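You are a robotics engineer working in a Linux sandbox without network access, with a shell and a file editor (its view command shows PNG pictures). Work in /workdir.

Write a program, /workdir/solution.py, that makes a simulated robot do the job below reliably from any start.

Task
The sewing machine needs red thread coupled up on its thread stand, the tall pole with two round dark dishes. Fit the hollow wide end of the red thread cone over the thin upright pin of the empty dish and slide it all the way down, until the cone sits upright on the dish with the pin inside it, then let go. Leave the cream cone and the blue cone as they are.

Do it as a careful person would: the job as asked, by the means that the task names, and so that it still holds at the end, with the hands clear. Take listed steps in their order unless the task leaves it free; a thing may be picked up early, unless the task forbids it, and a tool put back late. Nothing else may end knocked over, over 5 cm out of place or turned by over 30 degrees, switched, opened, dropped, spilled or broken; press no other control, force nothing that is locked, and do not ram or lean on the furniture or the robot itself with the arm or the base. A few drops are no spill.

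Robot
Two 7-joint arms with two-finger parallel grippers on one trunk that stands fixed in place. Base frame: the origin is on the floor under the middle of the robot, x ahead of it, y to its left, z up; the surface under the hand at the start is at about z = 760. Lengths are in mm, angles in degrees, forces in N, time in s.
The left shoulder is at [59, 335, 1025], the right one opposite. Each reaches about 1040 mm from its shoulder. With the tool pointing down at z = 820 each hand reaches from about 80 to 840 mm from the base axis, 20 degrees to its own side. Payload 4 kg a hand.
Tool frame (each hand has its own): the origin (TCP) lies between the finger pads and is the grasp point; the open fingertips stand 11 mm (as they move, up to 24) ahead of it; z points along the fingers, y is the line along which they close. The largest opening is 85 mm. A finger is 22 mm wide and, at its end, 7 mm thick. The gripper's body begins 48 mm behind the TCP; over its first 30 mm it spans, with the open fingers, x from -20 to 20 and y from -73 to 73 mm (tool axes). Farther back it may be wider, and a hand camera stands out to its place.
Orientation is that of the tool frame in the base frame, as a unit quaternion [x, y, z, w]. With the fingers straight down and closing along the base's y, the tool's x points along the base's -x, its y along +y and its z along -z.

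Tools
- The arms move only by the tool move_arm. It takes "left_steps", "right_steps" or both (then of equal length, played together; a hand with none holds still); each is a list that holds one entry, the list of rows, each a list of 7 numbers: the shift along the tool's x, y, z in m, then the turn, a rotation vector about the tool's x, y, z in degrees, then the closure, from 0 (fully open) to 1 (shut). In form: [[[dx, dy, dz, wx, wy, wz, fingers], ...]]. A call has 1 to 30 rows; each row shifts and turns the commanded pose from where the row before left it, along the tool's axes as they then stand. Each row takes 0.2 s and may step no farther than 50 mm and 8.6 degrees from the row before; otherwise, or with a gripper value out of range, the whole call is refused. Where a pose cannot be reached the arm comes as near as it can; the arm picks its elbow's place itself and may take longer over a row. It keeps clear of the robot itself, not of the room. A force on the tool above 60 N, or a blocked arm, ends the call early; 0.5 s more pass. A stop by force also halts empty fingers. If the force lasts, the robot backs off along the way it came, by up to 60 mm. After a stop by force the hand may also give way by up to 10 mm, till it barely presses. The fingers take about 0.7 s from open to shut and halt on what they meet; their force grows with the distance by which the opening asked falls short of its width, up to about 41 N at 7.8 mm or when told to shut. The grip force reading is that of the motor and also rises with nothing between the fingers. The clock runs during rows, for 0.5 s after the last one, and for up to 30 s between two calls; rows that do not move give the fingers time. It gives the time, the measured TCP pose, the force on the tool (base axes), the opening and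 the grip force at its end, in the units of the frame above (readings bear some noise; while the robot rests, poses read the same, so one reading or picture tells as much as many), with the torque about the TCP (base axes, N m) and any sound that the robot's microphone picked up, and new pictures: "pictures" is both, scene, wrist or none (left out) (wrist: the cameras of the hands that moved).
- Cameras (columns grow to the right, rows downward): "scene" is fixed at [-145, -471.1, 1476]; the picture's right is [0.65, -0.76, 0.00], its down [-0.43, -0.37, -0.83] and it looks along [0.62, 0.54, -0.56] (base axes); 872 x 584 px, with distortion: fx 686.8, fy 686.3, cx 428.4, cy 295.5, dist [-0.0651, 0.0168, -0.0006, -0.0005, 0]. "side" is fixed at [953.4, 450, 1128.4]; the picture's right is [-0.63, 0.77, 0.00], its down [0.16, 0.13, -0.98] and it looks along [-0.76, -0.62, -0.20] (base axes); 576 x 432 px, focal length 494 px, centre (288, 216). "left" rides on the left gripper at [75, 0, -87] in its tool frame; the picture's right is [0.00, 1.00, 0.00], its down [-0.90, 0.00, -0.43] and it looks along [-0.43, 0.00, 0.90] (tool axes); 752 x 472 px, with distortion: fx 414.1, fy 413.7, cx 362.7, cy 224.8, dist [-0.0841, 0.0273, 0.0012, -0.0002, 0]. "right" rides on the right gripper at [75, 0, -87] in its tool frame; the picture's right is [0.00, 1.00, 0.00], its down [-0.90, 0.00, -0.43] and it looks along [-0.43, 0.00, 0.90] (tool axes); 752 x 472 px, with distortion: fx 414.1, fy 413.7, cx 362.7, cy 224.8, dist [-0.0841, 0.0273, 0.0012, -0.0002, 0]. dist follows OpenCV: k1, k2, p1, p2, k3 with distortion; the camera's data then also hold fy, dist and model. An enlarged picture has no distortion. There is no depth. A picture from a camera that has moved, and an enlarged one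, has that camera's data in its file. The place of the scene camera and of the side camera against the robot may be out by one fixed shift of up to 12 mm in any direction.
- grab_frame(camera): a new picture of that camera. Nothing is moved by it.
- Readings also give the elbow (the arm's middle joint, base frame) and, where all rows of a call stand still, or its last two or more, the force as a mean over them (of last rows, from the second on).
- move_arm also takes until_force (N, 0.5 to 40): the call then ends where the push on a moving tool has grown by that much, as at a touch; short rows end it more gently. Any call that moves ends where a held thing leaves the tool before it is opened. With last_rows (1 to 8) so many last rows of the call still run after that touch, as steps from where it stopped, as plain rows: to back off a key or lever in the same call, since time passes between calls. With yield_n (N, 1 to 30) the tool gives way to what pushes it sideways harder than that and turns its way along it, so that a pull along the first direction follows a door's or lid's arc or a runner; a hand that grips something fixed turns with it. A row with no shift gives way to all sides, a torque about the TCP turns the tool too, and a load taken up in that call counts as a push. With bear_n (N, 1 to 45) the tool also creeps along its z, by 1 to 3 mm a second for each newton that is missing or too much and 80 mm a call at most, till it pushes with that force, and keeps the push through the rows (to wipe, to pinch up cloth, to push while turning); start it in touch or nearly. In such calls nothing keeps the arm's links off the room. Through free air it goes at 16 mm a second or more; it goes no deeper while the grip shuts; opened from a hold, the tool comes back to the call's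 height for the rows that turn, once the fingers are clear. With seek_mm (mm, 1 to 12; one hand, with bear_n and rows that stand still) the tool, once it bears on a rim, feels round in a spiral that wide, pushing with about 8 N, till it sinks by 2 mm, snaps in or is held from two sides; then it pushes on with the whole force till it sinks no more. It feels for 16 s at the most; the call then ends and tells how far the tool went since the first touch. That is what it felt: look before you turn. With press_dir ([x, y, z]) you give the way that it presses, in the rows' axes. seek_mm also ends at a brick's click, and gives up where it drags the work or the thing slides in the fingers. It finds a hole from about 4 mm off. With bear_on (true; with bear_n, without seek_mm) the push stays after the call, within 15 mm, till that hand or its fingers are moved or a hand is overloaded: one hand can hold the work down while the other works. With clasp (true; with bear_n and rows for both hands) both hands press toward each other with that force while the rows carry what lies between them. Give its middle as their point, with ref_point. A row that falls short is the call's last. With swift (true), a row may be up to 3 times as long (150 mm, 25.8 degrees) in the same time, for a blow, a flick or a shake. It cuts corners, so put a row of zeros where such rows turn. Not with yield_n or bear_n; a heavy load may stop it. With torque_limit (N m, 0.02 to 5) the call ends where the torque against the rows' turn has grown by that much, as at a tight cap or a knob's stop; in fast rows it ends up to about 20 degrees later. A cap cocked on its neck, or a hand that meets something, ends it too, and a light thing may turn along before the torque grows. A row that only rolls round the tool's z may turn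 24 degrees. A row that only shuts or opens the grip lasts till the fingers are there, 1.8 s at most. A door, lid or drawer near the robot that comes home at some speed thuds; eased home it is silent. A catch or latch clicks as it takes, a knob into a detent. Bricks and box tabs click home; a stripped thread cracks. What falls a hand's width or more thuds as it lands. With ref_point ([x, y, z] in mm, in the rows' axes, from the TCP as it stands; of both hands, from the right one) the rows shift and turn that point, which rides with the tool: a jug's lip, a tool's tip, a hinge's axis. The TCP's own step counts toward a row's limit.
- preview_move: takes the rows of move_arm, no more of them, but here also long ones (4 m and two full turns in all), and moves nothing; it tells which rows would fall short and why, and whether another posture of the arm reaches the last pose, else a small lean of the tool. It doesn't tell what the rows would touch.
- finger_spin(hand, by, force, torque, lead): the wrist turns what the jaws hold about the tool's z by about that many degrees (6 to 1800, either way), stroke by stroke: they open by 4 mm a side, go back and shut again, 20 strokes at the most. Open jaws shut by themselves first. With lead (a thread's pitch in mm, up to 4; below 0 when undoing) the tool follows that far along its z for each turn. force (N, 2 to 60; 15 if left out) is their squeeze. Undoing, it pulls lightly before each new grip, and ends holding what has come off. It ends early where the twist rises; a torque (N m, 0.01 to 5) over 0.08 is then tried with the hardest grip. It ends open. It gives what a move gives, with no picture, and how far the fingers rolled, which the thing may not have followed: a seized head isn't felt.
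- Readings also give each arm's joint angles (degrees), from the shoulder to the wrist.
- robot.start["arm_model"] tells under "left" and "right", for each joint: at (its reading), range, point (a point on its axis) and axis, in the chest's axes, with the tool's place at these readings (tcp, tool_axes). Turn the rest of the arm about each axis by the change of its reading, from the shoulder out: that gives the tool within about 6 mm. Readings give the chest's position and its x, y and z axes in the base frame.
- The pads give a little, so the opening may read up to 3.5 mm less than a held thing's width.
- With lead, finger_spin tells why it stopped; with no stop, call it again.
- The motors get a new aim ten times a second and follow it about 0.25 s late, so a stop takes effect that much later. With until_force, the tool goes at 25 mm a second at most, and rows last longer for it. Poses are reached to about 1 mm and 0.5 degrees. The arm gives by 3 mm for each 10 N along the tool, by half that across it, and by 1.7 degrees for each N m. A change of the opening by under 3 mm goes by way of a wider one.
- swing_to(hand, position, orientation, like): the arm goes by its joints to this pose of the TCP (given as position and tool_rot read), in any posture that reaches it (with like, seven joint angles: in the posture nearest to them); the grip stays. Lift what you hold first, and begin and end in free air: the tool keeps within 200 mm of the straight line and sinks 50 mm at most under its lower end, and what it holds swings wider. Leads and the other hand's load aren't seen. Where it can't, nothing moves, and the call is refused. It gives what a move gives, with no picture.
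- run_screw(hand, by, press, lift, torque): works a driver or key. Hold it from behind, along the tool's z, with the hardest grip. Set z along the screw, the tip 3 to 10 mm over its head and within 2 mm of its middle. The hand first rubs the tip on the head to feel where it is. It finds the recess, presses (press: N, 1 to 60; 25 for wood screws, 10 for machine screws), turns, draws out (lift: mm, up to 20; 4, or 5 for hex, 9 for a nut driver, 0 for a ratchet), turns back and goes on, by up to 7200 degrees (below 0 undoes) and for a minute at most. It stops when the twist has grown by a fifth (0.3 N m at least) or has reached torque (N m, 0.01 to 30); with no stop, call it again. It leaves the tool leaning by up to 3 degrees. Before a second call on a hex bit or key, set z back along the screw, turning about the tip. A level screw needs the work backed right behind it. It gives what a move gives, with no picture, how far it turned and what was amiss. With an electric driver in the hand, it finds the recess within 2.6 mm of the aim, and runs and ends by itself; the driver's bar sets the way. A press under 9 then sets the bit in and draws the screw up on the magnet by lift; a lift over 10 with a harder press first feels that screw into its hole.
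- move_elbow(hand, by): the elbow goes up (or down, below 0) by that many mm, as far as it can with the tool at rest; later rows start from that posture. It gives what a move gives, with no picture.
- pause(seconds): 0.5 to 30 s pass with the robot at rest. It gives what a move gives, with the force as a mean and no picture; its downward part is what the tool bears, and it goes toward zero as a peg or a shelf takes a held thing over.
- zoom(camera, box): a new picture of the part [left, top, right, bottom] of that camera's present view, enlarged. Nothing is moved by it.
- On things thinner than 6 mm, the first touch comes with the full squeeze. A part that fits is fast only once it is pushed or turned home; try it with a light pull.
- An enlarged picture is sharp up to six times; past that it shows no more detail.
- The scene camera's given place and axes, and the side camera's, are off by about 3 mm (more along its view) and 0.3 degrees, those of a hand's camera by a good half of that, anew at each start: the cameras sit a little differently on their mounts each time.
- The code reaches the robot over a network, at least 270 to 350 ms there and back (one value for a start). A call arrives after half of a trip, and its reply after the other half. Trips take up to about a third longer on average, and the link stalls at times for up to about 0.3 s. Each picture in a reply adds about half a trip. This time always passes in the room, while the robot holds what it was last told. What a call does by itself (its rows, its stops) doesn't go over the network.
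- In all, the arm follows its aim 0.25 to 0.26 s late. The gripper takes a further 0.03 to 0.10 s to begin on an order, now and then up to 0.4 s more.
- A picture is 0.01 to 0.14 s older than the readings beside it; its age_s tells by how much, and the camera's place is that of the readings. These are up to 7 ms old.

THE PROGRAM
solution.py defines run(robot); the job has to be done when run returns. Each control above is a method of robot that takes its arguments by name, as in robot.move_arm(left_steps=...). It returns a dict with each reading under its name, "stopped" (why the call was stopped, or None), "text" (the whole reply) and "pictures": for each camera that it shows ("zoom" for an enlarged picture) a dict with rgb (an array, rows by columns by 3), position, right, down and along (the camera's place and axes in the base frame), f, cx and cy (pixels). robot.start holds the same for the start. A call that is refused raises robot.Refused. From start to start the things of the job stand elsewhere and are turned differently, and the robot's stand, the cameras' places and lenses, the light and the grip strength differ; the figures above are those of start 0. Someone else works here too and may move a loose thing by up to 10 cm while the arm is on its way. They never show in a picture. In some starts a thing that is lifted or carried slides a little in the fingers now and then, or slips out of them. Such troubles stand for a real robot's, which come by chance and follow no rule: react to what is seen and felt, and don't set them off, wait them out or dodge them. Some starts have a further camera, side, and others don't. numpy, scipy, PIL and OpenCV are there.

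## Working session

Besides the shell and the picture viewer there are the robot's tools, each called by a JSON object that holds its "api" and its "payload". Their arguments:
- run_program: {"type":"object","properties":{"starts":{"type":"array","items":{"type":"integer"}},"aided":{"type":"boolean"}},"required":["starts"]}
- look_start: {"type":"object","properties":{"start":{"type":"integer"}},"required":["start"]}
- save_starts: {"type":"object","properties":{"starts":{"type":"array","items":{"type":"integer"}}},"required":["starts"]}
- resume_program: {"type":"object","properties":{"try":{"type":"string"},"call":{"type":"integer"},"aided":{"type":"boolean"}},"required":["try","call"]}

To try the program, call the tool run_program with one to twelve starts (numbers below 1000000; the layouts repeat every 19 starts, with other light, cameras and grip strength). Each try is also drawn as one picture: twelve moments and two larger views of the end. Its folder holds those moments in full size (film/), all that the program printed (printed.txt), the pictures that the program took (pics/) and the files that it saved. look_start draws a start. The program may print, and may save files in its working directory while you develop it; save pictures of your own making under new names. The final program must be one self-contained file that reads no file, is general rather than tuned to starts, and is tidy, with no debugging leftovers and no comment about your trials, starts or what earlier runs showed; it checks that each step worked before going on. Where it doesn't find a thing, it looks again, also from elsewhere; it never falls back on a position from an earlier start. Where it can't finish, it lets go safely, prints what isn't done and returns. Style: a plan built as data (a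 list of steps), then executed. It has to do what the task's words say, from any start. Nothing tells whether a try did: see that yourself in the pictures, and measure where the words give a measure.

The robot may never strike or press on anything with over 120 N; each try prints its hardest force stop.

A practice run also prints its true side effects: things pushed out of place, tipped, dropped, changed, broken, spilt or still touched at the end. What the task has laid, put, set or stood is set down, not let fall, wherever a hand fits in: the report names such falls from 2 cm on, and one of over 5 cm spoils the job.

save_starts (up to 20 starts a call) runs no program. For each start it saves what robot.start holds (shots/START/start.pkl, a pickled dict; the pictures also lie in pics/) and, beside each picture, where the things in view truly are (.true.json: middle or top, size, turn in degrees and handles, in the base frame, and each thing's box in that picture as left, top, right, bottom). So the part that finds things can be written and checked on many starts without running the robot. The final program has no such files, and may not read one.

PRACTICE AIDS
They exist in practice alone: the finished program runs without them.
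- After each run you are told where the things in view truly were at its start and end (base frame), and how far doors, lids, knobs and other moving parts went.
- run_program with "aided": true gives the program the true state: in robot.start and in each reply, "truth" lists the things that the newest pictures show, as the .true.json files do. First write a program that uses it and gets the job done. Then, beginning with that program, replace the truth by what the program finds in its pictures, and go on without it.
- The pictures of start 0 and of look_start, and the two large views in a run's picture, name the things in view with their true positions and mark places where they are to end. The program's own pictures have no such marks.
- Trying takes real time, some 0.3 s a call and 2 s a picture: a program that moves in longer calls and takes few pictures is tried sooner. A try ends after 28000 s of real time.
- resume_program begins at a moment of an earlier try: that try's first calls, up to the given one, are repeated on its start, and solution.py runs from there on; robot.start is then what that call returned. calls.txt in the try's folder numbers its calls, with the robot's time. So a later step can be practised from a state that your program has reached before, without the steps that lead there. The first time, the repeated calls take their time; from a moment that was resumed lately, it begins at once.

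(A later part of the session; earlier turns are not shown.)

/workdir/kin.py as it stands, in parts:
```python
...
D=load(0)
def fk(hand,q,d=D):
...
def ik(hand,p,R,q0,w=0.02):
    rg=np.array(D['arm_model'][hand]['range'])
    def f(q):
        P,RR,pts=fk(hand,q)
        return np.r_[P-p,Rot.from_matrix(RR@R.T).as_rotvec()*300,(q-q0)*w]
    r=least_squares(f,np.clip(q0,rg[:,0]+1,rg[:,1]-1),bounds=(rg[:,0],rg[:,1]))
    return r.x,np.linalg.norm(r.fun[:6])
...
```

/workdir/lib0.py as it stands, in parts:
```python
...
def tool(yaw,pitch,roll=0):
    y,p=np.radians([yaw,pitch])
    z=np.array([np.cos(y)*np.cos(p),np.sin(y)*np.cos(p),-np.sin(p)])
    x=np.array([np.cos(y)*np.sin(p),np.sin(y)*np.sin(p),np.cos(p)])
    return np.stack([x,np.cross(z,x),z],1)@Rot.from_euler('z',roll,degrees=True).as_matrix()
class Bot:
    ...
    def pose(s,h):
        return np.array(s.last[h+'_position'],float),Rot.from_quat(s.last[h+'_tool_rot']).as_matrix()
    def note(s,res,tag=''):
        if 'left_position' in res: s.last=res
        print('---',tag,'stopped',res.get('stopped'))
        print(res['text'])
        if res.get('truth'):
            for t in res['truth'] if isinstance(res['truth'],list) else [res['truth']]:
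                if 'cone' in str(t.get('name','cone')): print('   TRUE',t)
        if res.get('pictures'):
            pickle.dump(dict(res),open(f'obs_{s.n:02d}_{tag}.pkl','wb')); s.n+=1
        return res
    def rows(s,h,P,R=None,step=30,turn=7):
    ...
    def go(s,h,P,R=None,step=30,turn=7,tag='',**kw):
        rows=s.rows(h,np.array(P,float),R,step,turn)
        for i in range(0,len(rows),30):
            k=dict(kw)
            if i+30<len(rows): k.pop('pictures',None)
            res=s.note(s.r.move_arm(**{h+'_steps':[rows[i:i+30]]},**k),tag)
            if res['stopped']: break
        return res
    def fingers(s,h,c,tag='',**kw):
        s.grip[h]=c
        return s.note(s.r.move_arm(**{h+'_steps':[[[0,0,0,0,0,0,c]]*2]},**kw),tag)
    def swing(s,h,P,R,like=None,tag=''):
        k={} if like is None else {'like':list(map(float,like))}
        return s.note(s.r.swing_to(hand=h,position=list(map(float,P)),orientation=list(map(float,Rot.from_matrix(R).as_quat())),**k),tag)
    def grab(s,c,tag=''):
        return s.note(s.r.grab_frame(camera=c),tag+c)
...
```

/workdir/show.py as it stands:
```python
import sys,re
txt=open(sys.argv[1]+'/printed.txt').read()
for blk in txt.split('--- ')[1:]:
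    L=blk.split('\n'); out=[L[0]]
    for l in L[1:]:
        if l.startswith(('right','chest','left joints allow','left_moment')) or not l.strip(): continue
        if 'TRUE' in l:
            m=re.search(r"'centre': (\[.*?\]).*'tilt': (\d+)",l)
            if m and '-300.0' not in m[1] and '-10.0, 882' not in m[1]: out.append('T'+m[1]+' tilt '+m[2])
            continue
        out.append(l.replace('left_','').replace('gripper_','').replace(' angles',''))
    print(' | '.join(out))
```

View /workdir/t.png

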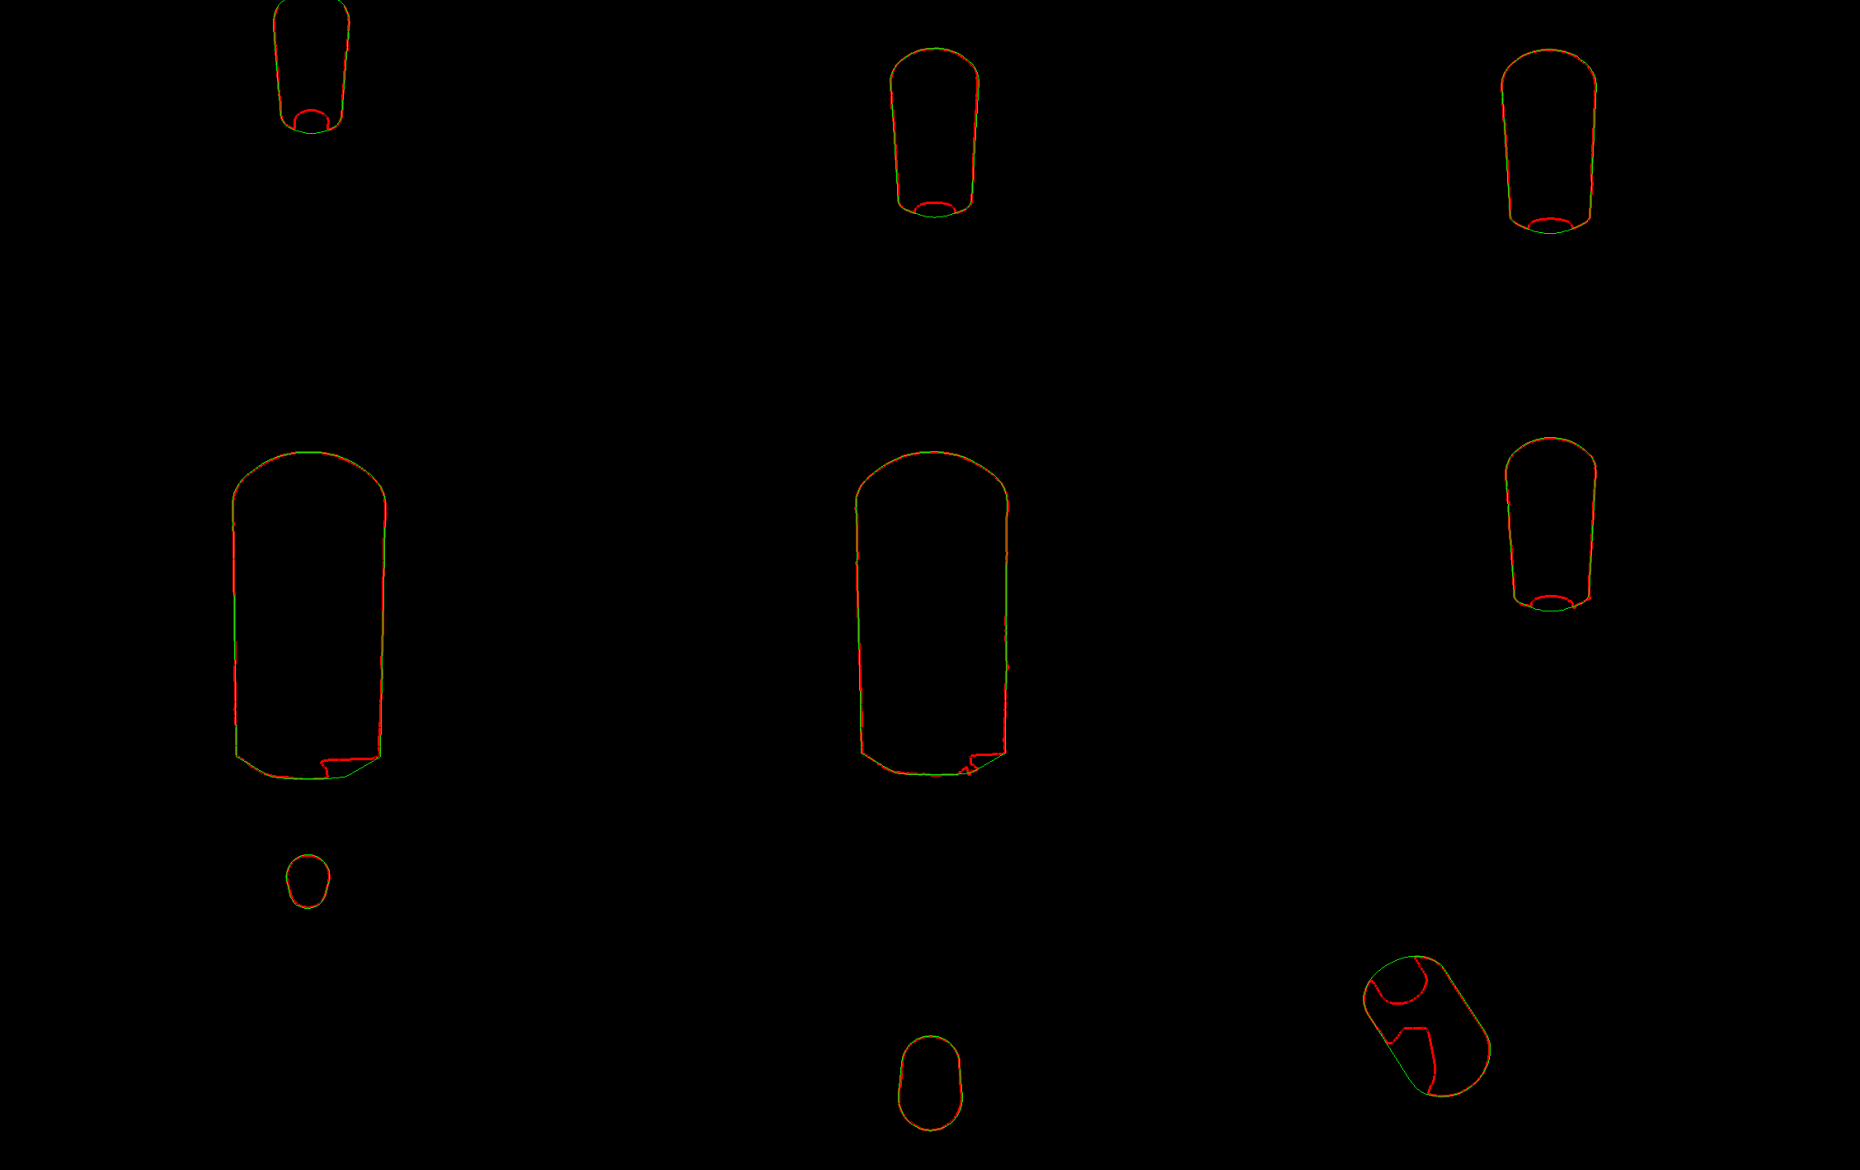

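```bash
cd /workdir; cat > k3.py <<'E'
from kin import *
np.set_printoptions(precision=0,suppress=True,linewidth=200)
down=np.diag([-1,1,-1.])
for P,yaw,roll in [((300,-380,1200),-30,25),((330,-380,1200),-20,25),((330,-350,1200),-20,20),((320,-330,1210),-15,20)]:
    R=Rot.from_euler('x',roll,degrees=True).as_matrix()@Rot.from_euler('z',yaw,degrees=True).as_matrix()@down
    q=np.array(D['right_joint angles']); p0,R0,_=fk('right',q)
    w=Rot.from_matrix(R0.T@R).as_rotvec()
    for t in np.linspace(0,1,15): q,e=ik('right',p0+(P-p0)*t,R0@Rot.from_rotvec(w*t).as_matrix(),q)
    print(P,yaw,roll,q,e,fk('right',q)[2][[3,5]])
E
python3 k3.py
python3 - <<'E'
s=open('/workdir/lib0.py').read()
s=s.replace("""        print('---',tag,'stopped',res.get('stopped'))
        print(res['text'])
        if res.get('truth'):
            for t in res['truth'] if isinstance(res['truth'],list) else [res['truth']]:
                if 'cone' in str(t.get('name','cone')): print('   TRUE',t)
        if res.get('pictures'):
            pickle.dump(dict(res),open(f'obs_{s.n:02d}_{tag}.pkl','wb')); s.n+=1
""","""        with open('log.txt','a') as f:
            print('---',tag,'stopped',res.get('stopped'),file=f); print(res['text'],file=f)
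            for t in res.get('truth') or []:
                if 'cone' in t['name']: print('   TRUE',t,file=f)
""")
open('/workdir/lib1.py','w').write(s)
E
cat lib1.py > solution.py; cat >> solution.py <<'E'
def run(robot):
    b=Bot(robot)
    dish=np.array([t['top'] for t in robot.start['truth'] if 'dish' in t['name']][0])
    def redof(res,old=None):
        for t in res['truth']:
            if t['name']=='thread cone':
                c=np.array(t['centre'])
                if np.linalg.norm(c-dish-[0,-120,58])>3 and np.linalg.norm(c-dish-[-185,-410,-6])>3: return c,t['tilt']
        return old,-1
    red,_=redof(robot.start); red0=red.copy()
    b.go('right',[330,-350,1200],Rot.from_euler('zx',[-20,20],degrees=True).as_matrix()@np.diag([-1,1,-1.]),tag='park')
    R2=tool(-65,50,180)
    b.swing('left',dish+[-130,110,260],R2,like=[5,10,10,115,-60,50,-70],tag='swing')
    b.grab('left')
    b.go('left',dish+[-50,90,200],R2,tag='dish',pictures='wrist')
    def aim(red):
        yaw=np.degrees(np.arctan2(red[1]-335,red[0]-59))-33
        return np.array([red[0],red[1],838.]),tool(yaw,50,180)
    G,R=aim(red)
    b.go('left',dish+[-160,90,220],R2,tag='via')
    for back in (170,110,110,70):
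        G,R=aim(red)
        res=b.go('left',G-R[:,2]*back,R,tag='pre',pictures='wrist')
        new,_=redof(res,red)
        if np.linalg.norm(new-red)>3: print('moved at',back,red-dish,'->',new-dish)
        red=new
    if np.linalg.norm(aim(red)[0]-G)>5: print('late'); return
    res=b.go('left',G,R,step=15,tag='at',pictures='wrist')
    new,_=redof(res,red)
    if np.linalg.norm(new-red)>3: print('moved at the end',red-dish,'->',new-dish)
    b.fingers('left',1.,tag='shut',pictures='wrist')
    def check(res,tag):
        c,tilt=redof(res); p,RR=b.pose('left')
        print(tag,res['clock'],res['stopped'],res['left_gripper_width'],None if c is None else RR.T@(c-p),tilt)
        if res['left_gripper_width']<15 or res['stopped'] and 'force' not in res['stopped']:
            r=b.note(robot.pause(seconds=2),'pause'); r=b.grab('right'); print('  after',redof(r)); b.grab('left'); b.grab('scene')
            raise StopIteration
    try:
        check(b.go('left',G+[0,0,20],R,step=10,tag='lift',pictures='wrist'),'lift')
        check(b.go('left',dish+[-130,0,34],R2,step=20,tag='near',pictures='wrist'),'near')
        check(b.go('left',dish+[-70,0,78+92],R2,step=20,tag='up',pictures='wrist'),'up')
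        check(b.go('left',dish+[0,0,78+92],R2,step=15,tag='over',pictures='wrist'),'over')
        check(b.go('left',dish+[0,0,78-10],R2,step=5,tag='down',pictures='wrist',until_force=4),'down')
    except StopIteration: return
    b.fingers('left',0.1,tag='open')
    p,RR=b.pose('left')
    res=b.go('left',p-RR[:,2]*100,step=20,tag='away',pictures='wrist')
    print('end',redof(res)[0]-dish,redof(res)[1])
E
sed -i 's#/printed.txt#/log.txt#' show.py
```

```text
(300, -380, 1200) -30 25 [-108.   25. -107.   84.   -1.  104.  150.] 0.00033773609677914383 [[  -5. -487. 1410.]
 [ 300. -511. 1480.]]
(330, -380, 1200) -20 25 [-98.  24. -99.  80.  -1. 103. 159.] 0.00023314080745688416 [[  24. -494. 1411.]
 [ 330. -511. 1480.]]
(330, -350, 1200) -20 20 [ -99.   21. -104.   82.    0.  101.  155.] 0.000552652784965904 [[  24. -468. 1421.]
 [ 330. -456. 1491.]]
(320, -330, 1210) -15 20 [ -99.   23. -111.   82.    2.  102.  152.] 0.0005740207164833357 [[  21. -484. 1415.]
 [ 320. -436. 1501.]]
```

{"api": "run_program", "payload": {"starts": [0,1,2,3,4,5,6,7,8,10], "aided": true}}

```text
start 0: the program ran to its end; ended at 46 s after 18 calls; force stops 0; side effects: cone tipped; cone was dropped, not set down; picture: runs/005_start0/film.png
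truly, at the start (base frame, mm): thread cone middle [283.0, -139.0, 818.0], turned -78.0 degrees; right thread stand dish top [580.0, 110.0, 824.0], turned 90.0 degrees; thread cone middle [580.0, -10.0, 882.0], turned 90.0 degrees; thread cone middle [395.0, -300.0, 818.0], turned 90.0 degrees; flat screwdriver middle [638.0, 50.0, 772.0], turned 92.0 degrees; test swatch middle [560.0, -170.0, 760.0]; full bobbin middle [703.0, 150.0, 768.0], turned 90.0 degrees; empty bobbin middle [703.0, 118.0, 768.0], turned 90.0 degrees; pocket facing middle [565.0, -320.0, 760.0]; bobbin tray middle [720.0, 150.0, 768.0], turned 94.0 degrees
truly, at the end (base frame, mm): thread cone middle [472.0, 42.0, 784.0], turned -55.0 degrees; right thread stand dish top [580.0, 110.0, 824.0], turned 90.0 degrees; thread cone middle [580.0, -10.0, 882.0], turned 90.0 degrees; flat screwdriver middle [638.0, 50.0, 772.0], turned 92.0 degrees; full bobbin middle [703.0, 150.0, 768.0], turned 90.0 degrees; empty bobbin middle [703.0, 118.0, 768.0], turned 90.0 degrees; bobbin tray middle [720.0, 150.0, 768.0], turned 94.0 degrees; full bobbin middle [737.0, 150.0, 768.0], turned 90.0 degrees; empty bobbin middle [737.0, 182.0, 768.0], turned 90.0 degrees; full bobbin middle [737.0, 118.0, 768.0], turned 90.0 degrees; thread cone middle [395.0, -300.0, 818.0], turned 90.0 degrees; marking chalk middle [838.0, 178.0, 763.0], turned 140.0 degrees
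truly, parts that move: handwheel turns from 0 (shut) to 360 (open) degrees: 0 at the start, 0 to 0 on the way, 0 at the end
moved at 110 [-297. -249.   -6.] -> [-255. -217.   -6.]
lift 32.2 None 48.3 [13.6  1.1 16.8] 0
near 36.1 None 43.8 [11.9 -0.9 40.5] 2
up 38.8 None 43.1 [11.  -1.  41.8] 2
over 40.8 None 42.7 [12.  -2.8 42.5] 8
down 42.3 stopped in row 2 (left hand): the force on the tool changed by as much as was asked; the commanded pose now lies on the row's line, as far along as the tool got 42.7 [12.5 -3.1 42.5] 8
end [-108.  -68.  -40.] 96

start 1: the program ran to its end; ended at 42 s after 18 calls; force stops 0; side effects: none; picture: runs/005_start1/film.png
truly, at the start (base frame, mm): thread cone middle [452.0, -75.0, 818.0], turned 77.0 degrees; right thread stand dish top [580.0, 110.0, 824.0], turned 90.0 degrees; thread cone middle [395.0, -300.0, 818.0], turned 90.0 degrees; thread cone middle [580.0, -10.0, 882.0], turned 90.0 degrees; test swatch middle [560.0, -170.0, 760.0]; pocket facing middle [565.0, -320.0, 760.0]
truly, at the end (base frame, mm): thread cone middle [464.0, 90.0, 818.0], turned 82.0 degrees; right thread stand dish top [580.0, 110.0, 824.0], turned 90.0 degrees; thread cone middle [580.0, -10.0, 882.0], turned 90.0 degrees; flat screwdriver middle [638.0, 50.0, 772.0], turned 92.0 degrees; empty bobbin middle [703.0, 118.0, 768.0], turned 90.0 degrees; full bobbin middle [703.0, 150.0, 768.0], turned 90.0 degrees; bobbin tray middle [720.0, 150.0, 768.0], turned 94.0 degrees; full bobbin middle [737.0, 118.0, 768.0], turned 90.0 degrees; full bobbin middle [737.0, 150.0, 768.0], turned 90.0 degrees; empty bobbin middle [737.0, 182.0, 768.0], turned 90.0 degrees; test swatch middle [560.0, -170.0, 760.0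]; thread cone middle [395.0, -300.0, 818.0], turned 90.0 degrees; marking chalk middle [838.0, 178.0, 763.0], turned 140.0 degrees; lint brush middle [856.0, 9.0, 764.0], turned 165.0 degrees
moved at 110 [-128. -185.   -6.] -> [-150. -145.   -6.]
moved at 110 [-150. -145.   -6.] -> [-156. -135.   -6.]
lift 32.0 None 47.6 [13.5  0.2 16.2] 0
near 35.0 None 43.2 [ 7.7 -2.8 43.4] 4
up 37.3 stopped in row 7 (left hand): the held thing left the tool; the commanded pose is now the measured one 0.2 [ 77.6 -33.  103.9] 0
  after (array([464.,  90., 818.]), 0)

start 2: the program ran to its end; ended at 52 s after 18 calls; force stops 0; side effects: none; picture: runs/005_start2/film.png
truly, at the start (base frame, mm): thread cone middle [385.0, -105.0, 818.0], turned -15.0 degrees; right thread stand dish top [580.0, 160.0, 824.0], turned 90.0 degrees; thread cone middle [395.0, -250.0, 818.0], turned 90.0 degrees; thread cone middle [580.0, 40.0, 882.0], turned 90.0 degrees; test swatch middle [560.0, -120.0, 760.0]; pocket facing middle [565.0, -270.0, 760.0]; flat screwdriver middle [638.0, 100.0, 772.0], turned 92.0 degrees
truly, at the end (base frame, mm): thread cone middle [580.0, 162.0, 882.0], turned 6.0 degrees; right thread stand dish top [580.0, 160.0, 824.0], turned 90.0 degrees; thread cone middle [580.0, 40.0, 882.0], turned 90.0 degrees; full bobbin middle [703.0, 200.0, 768.0], turned 90.0 degrees; flat screwdriver middle [638.0, 100.0, 772.0], turned 92.0 degrees; empty bobbin middle [703.0, 168.0, 768.0], turned 90.0 degrees; bobbin tray middle [720.0, 200.0, 768.0], turned 94.0 degrees; empty bobbin middle [737.0, 232.0, 768.0], turned 90.0 degrees; full bobbin middle [737.0, 200.0, 768.0], turned 90.0 degrees; full bobbin middle [737.0, 168.0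, 768.0], turned 90.0 degrees; marking chalk middle [838.0, 228.0, 763.0], turned 140.0 degrees; lint brush middle [856.0, 59.0, 764.0], turned 165.0 degrees; test swatch middle [560.0, -120.0, 760.0]; thread cone middle [395.0, -250.0, 818.0], turned 90.0 degrees
truly, parts that move: handwheel turns from 0 (shut) to 360 (open) degrees: 0 at the start, 0 to 0 on the way, 0 at the end
lift 34.7 None 47.6 [14.3 -0.7 15.6] 0
near 38.5 None 47.6 [13.6 -0.4 15.1] 0
up 41.1 None 47.6 [13.9 -0.5 15.4] 0
over 43.1 None 47.6 [14.5 -0.2 16. ] 0
down 48.3 stopped in row 21 (left hand): the force on the tool changed by as much as was asked; the commanded pose now lies on the row's line, as far along as the tool got 47.6 [13.9 -0.5 15.5] 0
end [ 0.  2. 58.] 0

start 3: the program ran to its end; ended at 46 s after 18 calls; force stops 0; side effects: cone tipped; cone was dropped, not set down; picture: runs/005_start3/film.png
truly, at the start (base frame, mm): thread cone middle [340.0, -220.0, 818.0], turned 172.0 degrees; right thread stand dish top [580.0, 60.0, 824.0], turned 90.0 degrees; thread cone middle [395.0, -350.0, 818.0], turned 90.0 degrees; thread cone middle [580.0, -60.0, 882.0], turned 90.0 degrees; test swatch middle [560.0, -220.0, 760.0]; pocket facing middle [565.0, -370.0, 760.0]
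truly, at the end (base frame, mm): thread cone middle [485.0, -15.0, 784.0], turned 123.0 degrees; right thread stand dish top [580.0, 60.0, 824.0], turned 90.0 degrees; thread cone middle [580.0, -60.0, 882.0], turned 90.0 degrees; flat screwdriver middle [638.0, 0.0, 772.0], turned 92.0 degrees; full bobbin middle [703.0, 100.0, 768.0], turned 90.0 degrees; empty bobbin middle [703.0, 68.0, 768.0], turned 90.0 degrees; bobbin tray middle [720.0, 100.0, 768.0], turned 94.0 degrees; full bobbin middle [737.0, 100.0, 768.0], turned 90.0 degrees; empty bobbin middle [737.0, 132.0, 768.0], turned 90.0 degrees; full bobbin middle [737.0, 68.0, 768.0], turned 90.0 degrees; thread cone middle [395.0, -350.0, 818.0], turned 90.0 degrees; marking chalk middle [838.0, 128.0, 763.0], turned 140.0 degrees
truly, parts that move: handwheel turns from 0 (shut) to 360 (open) degrees: 0 at the start, 0 to 0 on the way, 0 at the end
moved at 110 [-240. -280.   -6.] -> [-257. -328.   -6.]
moved at 110 [-257. -328.   -6.] -> [-265. -352.   -6.]
lift 31.2 None 50.7 [13.   0.6 16.9] 1
near 36.0 None 42.7 [ 7.2  0.  44.4] 3
up 38.7 None 42.2 [ 6.9 -0.1 45.4] 2
over 40.7 None 42.2 [ 9.5 -3.2 46.1] 12
down 42.1 stopped in row 2 (left hand): the force on the tool changed by as much as was asked; the commanded pose now lies on the row's line, as far along as the tool got 42.2 [ 9.1 -3.7 46.1] 12
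end [-95. -75. -40.] 96

start 4: the program ran to its end; ended at 50 s after 18 calls; force stops 0; side effects: cone tipped; cone was dropped, not set down; picture: runs/005_start4/film.png
truly, at the start (base frame, mm): thread cone middle [301.0, -84.0, 818.0], turned -53.0 degrees; right thread stand dish top [580.0, 110.0, 824.0], turned 90.0 degrees; thread cone middle [580.0, -10.0, 882.0], turned 90.0 degrees; thread cone middle [395.0, -300.0, 818.0], turned 90.0 degrees; test swatch middle [560.0, -170.0, 760.0]; pocket facing middle [565.0, -320.0, 760.0]; flat screwdriver middle [638.0, 50.0, 772.0], turned 92.0 degrees; full bobbin middle [703.0, 150.0, 768.0], turned 90.0 degrees; empty bobbin middle [703.0, 118.0, 768.0], turned 90.0 degrees
truly, at the end (base frame, mm): thread cone middle [470.0, 74.0, 784.0], turned -83.0 degrees; right thread stand dish top [580.0, 110.0, 824.0], turned 90.0 degrees; thread cone middle [580.0, -10.0, 882.0], turned 90.0 degrees; flat screwdriver middle [638.0, 50.0, 772.0], turned 92.0 degrees; full bobbin middle [703.0, 150.0, 768.0], turned 90.0 degrees; empty bobbin middle [703.0, 118.0, 768.0], turned 90.0 degrees; bobbin tray middle [720.0, 150.0, 768.0], turned 94.0 degrees; full bobbin middle [737.0, 150.0, 768.0], turned 90.0 degrees; empty bobbin middle [737.0, 182.0, 768.0], turned 90.0 degrees; full bobbin middle [737.0, 118.0, 768.0], turned 90.0 degrees; thread cone middle [395.0, -300.0, 818.0], turned 90.0 degrees; marking chalk middle [838.0, 178.0, 763.0], turned 140.0 degrees
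truly, parts that move: handwheel turns from 0 (shut) to 360 (open) degrees: 0 at the start, 0 to 0 on the way, 0 at the end
lift 34.6 None 50.8 [12.3 -0.6 15.4] 0
near 38.3 None 43.6 [18.6  0.  35.8] 0
up 41.1 None 43.6 [18.1  0.4 35.9] 0
over 43.2 None 44.5 [23.1 -3.7 36.2] 15
down 44.7 stopped in row 2 (left hand): the force on the tool changed by as much as was asked; the commanded pose now lies on the row's line, as far along as the tool got 45.2 [24.  -3.1 35.5] 16
end [-110.  -36.  -40.] 96

start 5: the program ran to its end; ended at 50 s after 18 calls; force stops 0; side effects: none; picture: runs/005_start5/film.png
truly, at the start (base frame, mm): thread cone middle [385.0, -60.0, 818.0], turned -148.0 degrees; right thread stand dish top [630.0, 110.0, 824.0], turned 90.0 degrees; thread cone middle [630.0, -10.0, 882.0], turned 90.0 degrees; thread cone middle [445.0, -300.0, 818.0], turned 90.0 degrees; test swatch middle [610.0, -170.0, 760.0]; pocket facing middle [615.0, -320.0, 760.0]
truly, at the end (base frame, mm): thread cone middle [630.0, 108.0, 882.0], turned -129.0 degrees; right thread stand dish top [630.0, 110.0, 824.0], turned 90.0 degrees; thread cone middle [630.0, -10.0, 882.0], turned 90.0 degrees; full bobbin middle [753.0, 150.0, 768.0], turned 90.0 degrees; flat screwdriver middle [688.0, 50.0, 772.0], turned 92.0 degrees; empty bobbin middle [753.0, 118.0, 768.0], turned 90.0 degrees; bobbin tray middle [770.0, 150.0, 768.0], turned 94.0 degrees; empty bobbin middle [787.0, 182.0, 768.0], turned 90.0 degrees; full bobbin middle [787.0, 150.0, 768.0], turned 90.0 degrees; full bobbin middle [787.0, 118.0, 768.0], turned 90.0 degrees; marking chalk middle [888.0, 178.0, 763.0], turned 140.0 degrees; lint brush middle [906.0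, 9.0, 764.0], turned 165.0 degrees; test swatch middle [610.0, -170.0, 760.0]; thread cone middle [445.0, -300.0, 818.0], turned 90.0 degrees
truly, parts that move: handwheel turns from 0 (shut) to 360 (open) degrees: 0 at the start, 0 to 0 on the way, 0 at the end
lift 32.6 None 47.8 [12.9 -0.5 14.5] 1
near 35.9 None 47.8 [12.1 -0.5 14.8] 0
up 38.5 None 47.8 [12.6 -0.6 14.9] 0
over 40.6 None 47.8 [12.9  0.1 14.8] 0
down 45.9 stopped in row 21 (left hand): the force on the tool changed by as much as was asked; the commanded pose now lies on the row's line, as far along as the tool got 47.8 [13.3 -0.1 14.7] 0
end [ 0. -2. 58.] 0

start 6: the program ran to its end; ended at 51 s after 18 calls; force stops 0; side effects: none; picture: runs/005_start6/film.png
truly, at the start (base frame, mm): thread cone middle [385.0, -187.0, 818.0], turned -6.0 degrees; right thread stand dish top [630.0, 110.0, 824.0], turned 90.0 degrees; thread cone middle [445.0, -300.0, 818.0], turned 90.0 degrees; thread cone middle [630.0, -10.0, 882.0], turned 90.0 degrees; test swatch middle [610.0, -170.0, 760.0]; pocket facing middle [615.0, -320.0, 760.0]; flat screwdriver middle [688.0, 50.0, 772.0], turned 92.0 degrees
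truly, at the end (base frame, mm): thread cone middle [629.0, 106.0, 882.0], turned 19.0 degrees; right thread stand dish top [630.0, 110.0, 824.0], turned 90.0 degrees; thread cone middle [630.0, -10.0, 882.0], turned 90.0 degrees; full bobbin middle [753.0, 150.0, 768.0], turned 90.0 degrees; flat screwdriver middle [688.0, 50.0, 772.0], turned 92.0 degrees; empty bobbin middle [753.0, 118.0, 768.0], turned 90.0 degrees; bobbin tray middle [770.0, 150.0, 768.0], turned 94.0 degrees; empty bobbin middle [787.0, 182.0, 768.0], turned 90.0 degrees; full bobbin middle [787.0, 150.0, 768.0], turned 90.0 degrees; full bobbin middle [787.0, 118.0, 768.0], turned 90.0 degrees; marking chalk middle [888.0, 178.0, 763.0], turned 140.0 degrees; lint brush middle [906.0, 9.0, 764.0], turned 165.0 degrees; test swatch middle [610.0, -170.0, 760.0]; thread cone middle [445.0, -300.0, 818.0], turned 90.0 degrees
truly, parts that move: handwheel turns from 0 (shut) to 360 (open) degrees: 0 at the start, 0 to 0 on the way, 0 at the end
lift 32.5 None 50.2 [12.7 -0.4 16.6] 0
near 36.8 None 50.2 [13.5 -0.6 16.5] 1
up 39.4 None 50.2 [12.5 -0.  16. ] 0
over 41.5 None 50.2 [13.  -0.9 16.2] 0
down 46.7 stopped in row 21 (left hand): the force on the tool changed by as much as was asked; the commanded pose now lies on the row's line, as far along as the tool got 50.2 [13.1 -0.9 16.3] 0
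end [-1. -4. 58.] 0

start 7: the program ran to its end; ended at 50 s after 18 calls; force stops 0; side effects: none; picture: runs/005_start7/film.png
truly, at the start (base frame, mm): thread cone middle [347.0, -264.0, 818.0], turned -90.0 degrees; right thread stand dish top [630.0, 60.0, 824.0], turned 90.0 degrees; thread cone middle [445.0, -350.0, 818.0], turned 90.0 degrees; thread cone middle [630.0, -60.0, 882.0], turned 90.0 degrees
truly, at the end (base frame, mm): thread cone middle [629.0, 59.0, 882.0], turned -62.0 degrees; right thread stand dish top [630.0, 60.0, 824.0], turned 90.0 degrees; thread cone middle [630.0, -60.0, 882.0], turned 90.0 degrees; full bobbin middle [753.0, 100.0, 768.0], turned 90.0 degrees; flat screwdriver middle [688.0, 0.0, 772.0], turned 92.0 degrees; empty bobbin middle [753.0, 68.0, 768.0], turned 90.0 degrees; bobbin tray middle [770.0, 100.0, 768.0], turned 94.0 degrees; empty bobbin middle [787.0, 132.0, 768.0], turned 90.0 degrees; full bobbin middle [787.0, 100.0, 768.0], turned 90.0 degrees; full bobbin middle [787.0, 68.0, 768.0], turned 90.0 degrees; marking chalk middle [888.0, 128.0, 763.0], turned 140.0 degrees; lint brush middle [906.0, -41.0, 764.0], turned 165.0 degrees; test swatch middle [610.0, -220.0, 760.0]; thread cone middle [445.0, -350.0, 818.0], turned 90.0 degrees
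truly, parts that move: table drawer slides from 0 (shut) to 220 (open) mm: 0 at the start, 0 to 0 on the way, 0 at the end; handwheel turns from 0 (shut) to 360 (open) degrees: 0 at the start, 0 to 0 on the way, 0 at the end
moved at 110 [-283. -324.   -6.] -> [-278. -272.   -6.]
moved at 110 [-278. -272.   -6.] -> [-273. -229.   -6.]
lift 32.2 None 50.9 [13.1  0.2 15.3] 0
near 36.0 None 50.9 [12.7 -0.4 15.9] 0
up 38.8 None 50.9 [13.1  0.  15.7] 1
over 40.8 None 50.9 [12.2  0.1 15.5] 0
down 46.0 stopped in row 21 (left hand): the force on the tool changed by as much as was asked; the commanded pose now lies on the row's line, as far along as the tool got 50.9 [12.8  0.4 15.5] 0
end [-1. -1. 58.] 0

start 8: the program ran to its end; ended at 49 s after 18 calls; force stops 0; side effects: none; picture: runs/005_start8/film.png
truly, at the start (base frame, mm): thread cone middle [446.0, -134.0, 818.0], turned 126.0 degrees; right thread stand dish top [580.0, 60.0, 824.0], turned 90.0 degrees; thread cone middle [580.0, -60.0, 882.0], turned 90.0 degrees; thread cone middle [395.0, -350.0, 818.0], turned 90.0 degrees; flat screwdriver middle [638.0, 0.0, 772.0], turned 92.0 degrees; full bobbin middle [703.0, 100.0, 768.0], turned 90.0 degrees; empty bobbin middle [703.0, 68.0, 768.0], turned 90.0 degrees
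truly, at the end (base frame, mm): thread cone middle [578.0, 60.0, 882.0], turned 144.0 degrees; right thread stand dish top [580.0, 60.0, 824.0], turned 90.0 degrees; thread cone middle [580.0, -60.0, 882.0], turned 90.0 degrees; full bobbin middle [703.0, 100.0, 768.0], turned 90.0 degrees; flat screwdriver middle [638.0, 0.0, 772.0], turned 92.0 degrees; empty bobbin middle [703.0, 68.0, 768.0], turned 90.0 degrees; bobbin tray middle [720.0, 100.0, 768.0], turned 94.0 degrees; empty bobbin middle [737.0, 132.0, 768.0], turned 90.0 degrees; full bobbin middle [737.0, 100.0, 768.0], turned 90.0 degrees; full bobbin middle [737.0, 68.0, 768.0], turned 90.0 degrees; marking chalk middle [838.0, 128.0, 763.0], turned 140.0 degrees; thread cone middle [395.0, -350.0, 818.0], turned 90.0 degrees; lint brush middle [856.0, -41.0, 764.0], turned 165.0 degrees; test swatch middle [560.0, -220.0, 760.0]
truly, parts that move: handwheel turns from 0 (shut) to 360 (open) degrees: 0 at the start, 0 to 0 on the way, 0 at the end
lift 31.6 None 48.0 [14.1 -1.1 15. ] 0
near 34.8 None 48.0 [14.4 -0.1 15.2] 0
up 37.4 None 48.0 [14.5 -0.8 15.7] 0
over 39.5 None 48.0 [13.6 -0.5 15.6] 1
down 44.6 stopped in row 20 (left hand): the force on the tool changed by as much as was asked; the commanded pose now lies on the row's line, as far along as the tool got 48.0 [14.4 -1.1 15.2] 0
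end [-2.  0. 58.] 0

start 10: the program ran to its end; ended at 49 s after 18 calls; force stops 0; side effects: none; picture: runs/005_start10/film.png
truly, at the start (base frame, mm): thread cone middle [287.0, -146.0, 818.0], turned -45.0 degrees; right thread stand dish top [530.0, 110.0, 824.0], turned 90.0 degrees; thread cone middle [530.0, -10.0, 882.0], turned 90.0 degrees; thread cone middle [345.0, -300.0, 818.0], turned 90.0 degrees; flat screwdriver middle [588.0, 50.0, 772.0], turned 92.0 degrees; full bobbin middle [653.0, 150.0, 768.0], turned 90.0 degrees; empty bobbin middle [653.0, 118.0, 768.0], turned 90.0 degrees; bobbin tray middle [670.0, 150.0, 768.0], turned 94.0 degrees; test swatch middle [510.0, -170.0, 760.0]; full bobbin middle [687.0, 150.0, 768.0], turned 90.0 degrees; empty bobbin middle [687.0, 182.0, 768.0], turned 90.0 degrees; pocket facing middle [515.0, -320.0, 760.0]; full bobbin middle [687.0, 118.0, 768.0], turned 90.0 degrees
truly, at the end (base frame, mm): thread cone middle [531.0, 109.0, 882.0], turned -11.0 degrees; right thread stand dish top [530.0, 110.0, 824.0], turned 90.0 degrees; thread cone middle [530.0, -10.0, 882.0], turned 90.0 degrees; full bobbin middle [653.0, 150.0, 768.0], turned 90.0 degrees; flat screwdriver middle [588.0, 50.0, 772.0], turned 92.0 degrees; empty bobbin middle [653.0, 118.0, 768.0], turned 90.0 degrees; bobbin tray middle [670.0, 150.0, 768.0], turned 94.0 degrees; empty bobbin middle [687.0, 182.0, 768.0], turned 90.0 degrees; full bobbin middle [687.0, 150.0, 768.0], turned 90.0 degrees; full bobbin middle [687.0, 118.0, 768.0], turned 90.0 degrees; marking chalk middle [788.0, 178.0, 763.0], turned 140.0 degrees; thread cone middle [345.0, -300.0, 818.0], turned 90.0 degrees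; lint brush middle [806.0, 9.0, 764.0], turned 165.0 degrees; test swatch middle [510.0, -170.0, 760.0]
truly, parts that move: handwheel turns from 0 (shut) to 360 (open) degrees: 0 at the start, 0 to 0 on the way, 0 at the end
lift 31.6 None 49.4 [13.6  0.6 17.3] 0
near 35.6 None 49.4 [13.9  0.4 17.5] 1
up 38.2 None 49.4 [13.1  0.8 17.7] 0
over 40.2 None 49.4 [13.2  0.3 17.1] 0
down 45.4 stopped in row 21 (left hand): the force on the tool changed by as much as was asked; the commanded pose now lies on the row's line, as far along as the tool got 49.4 [13.1  0.4 17.8] 0
end [ 1. -1. 58.] 0
```

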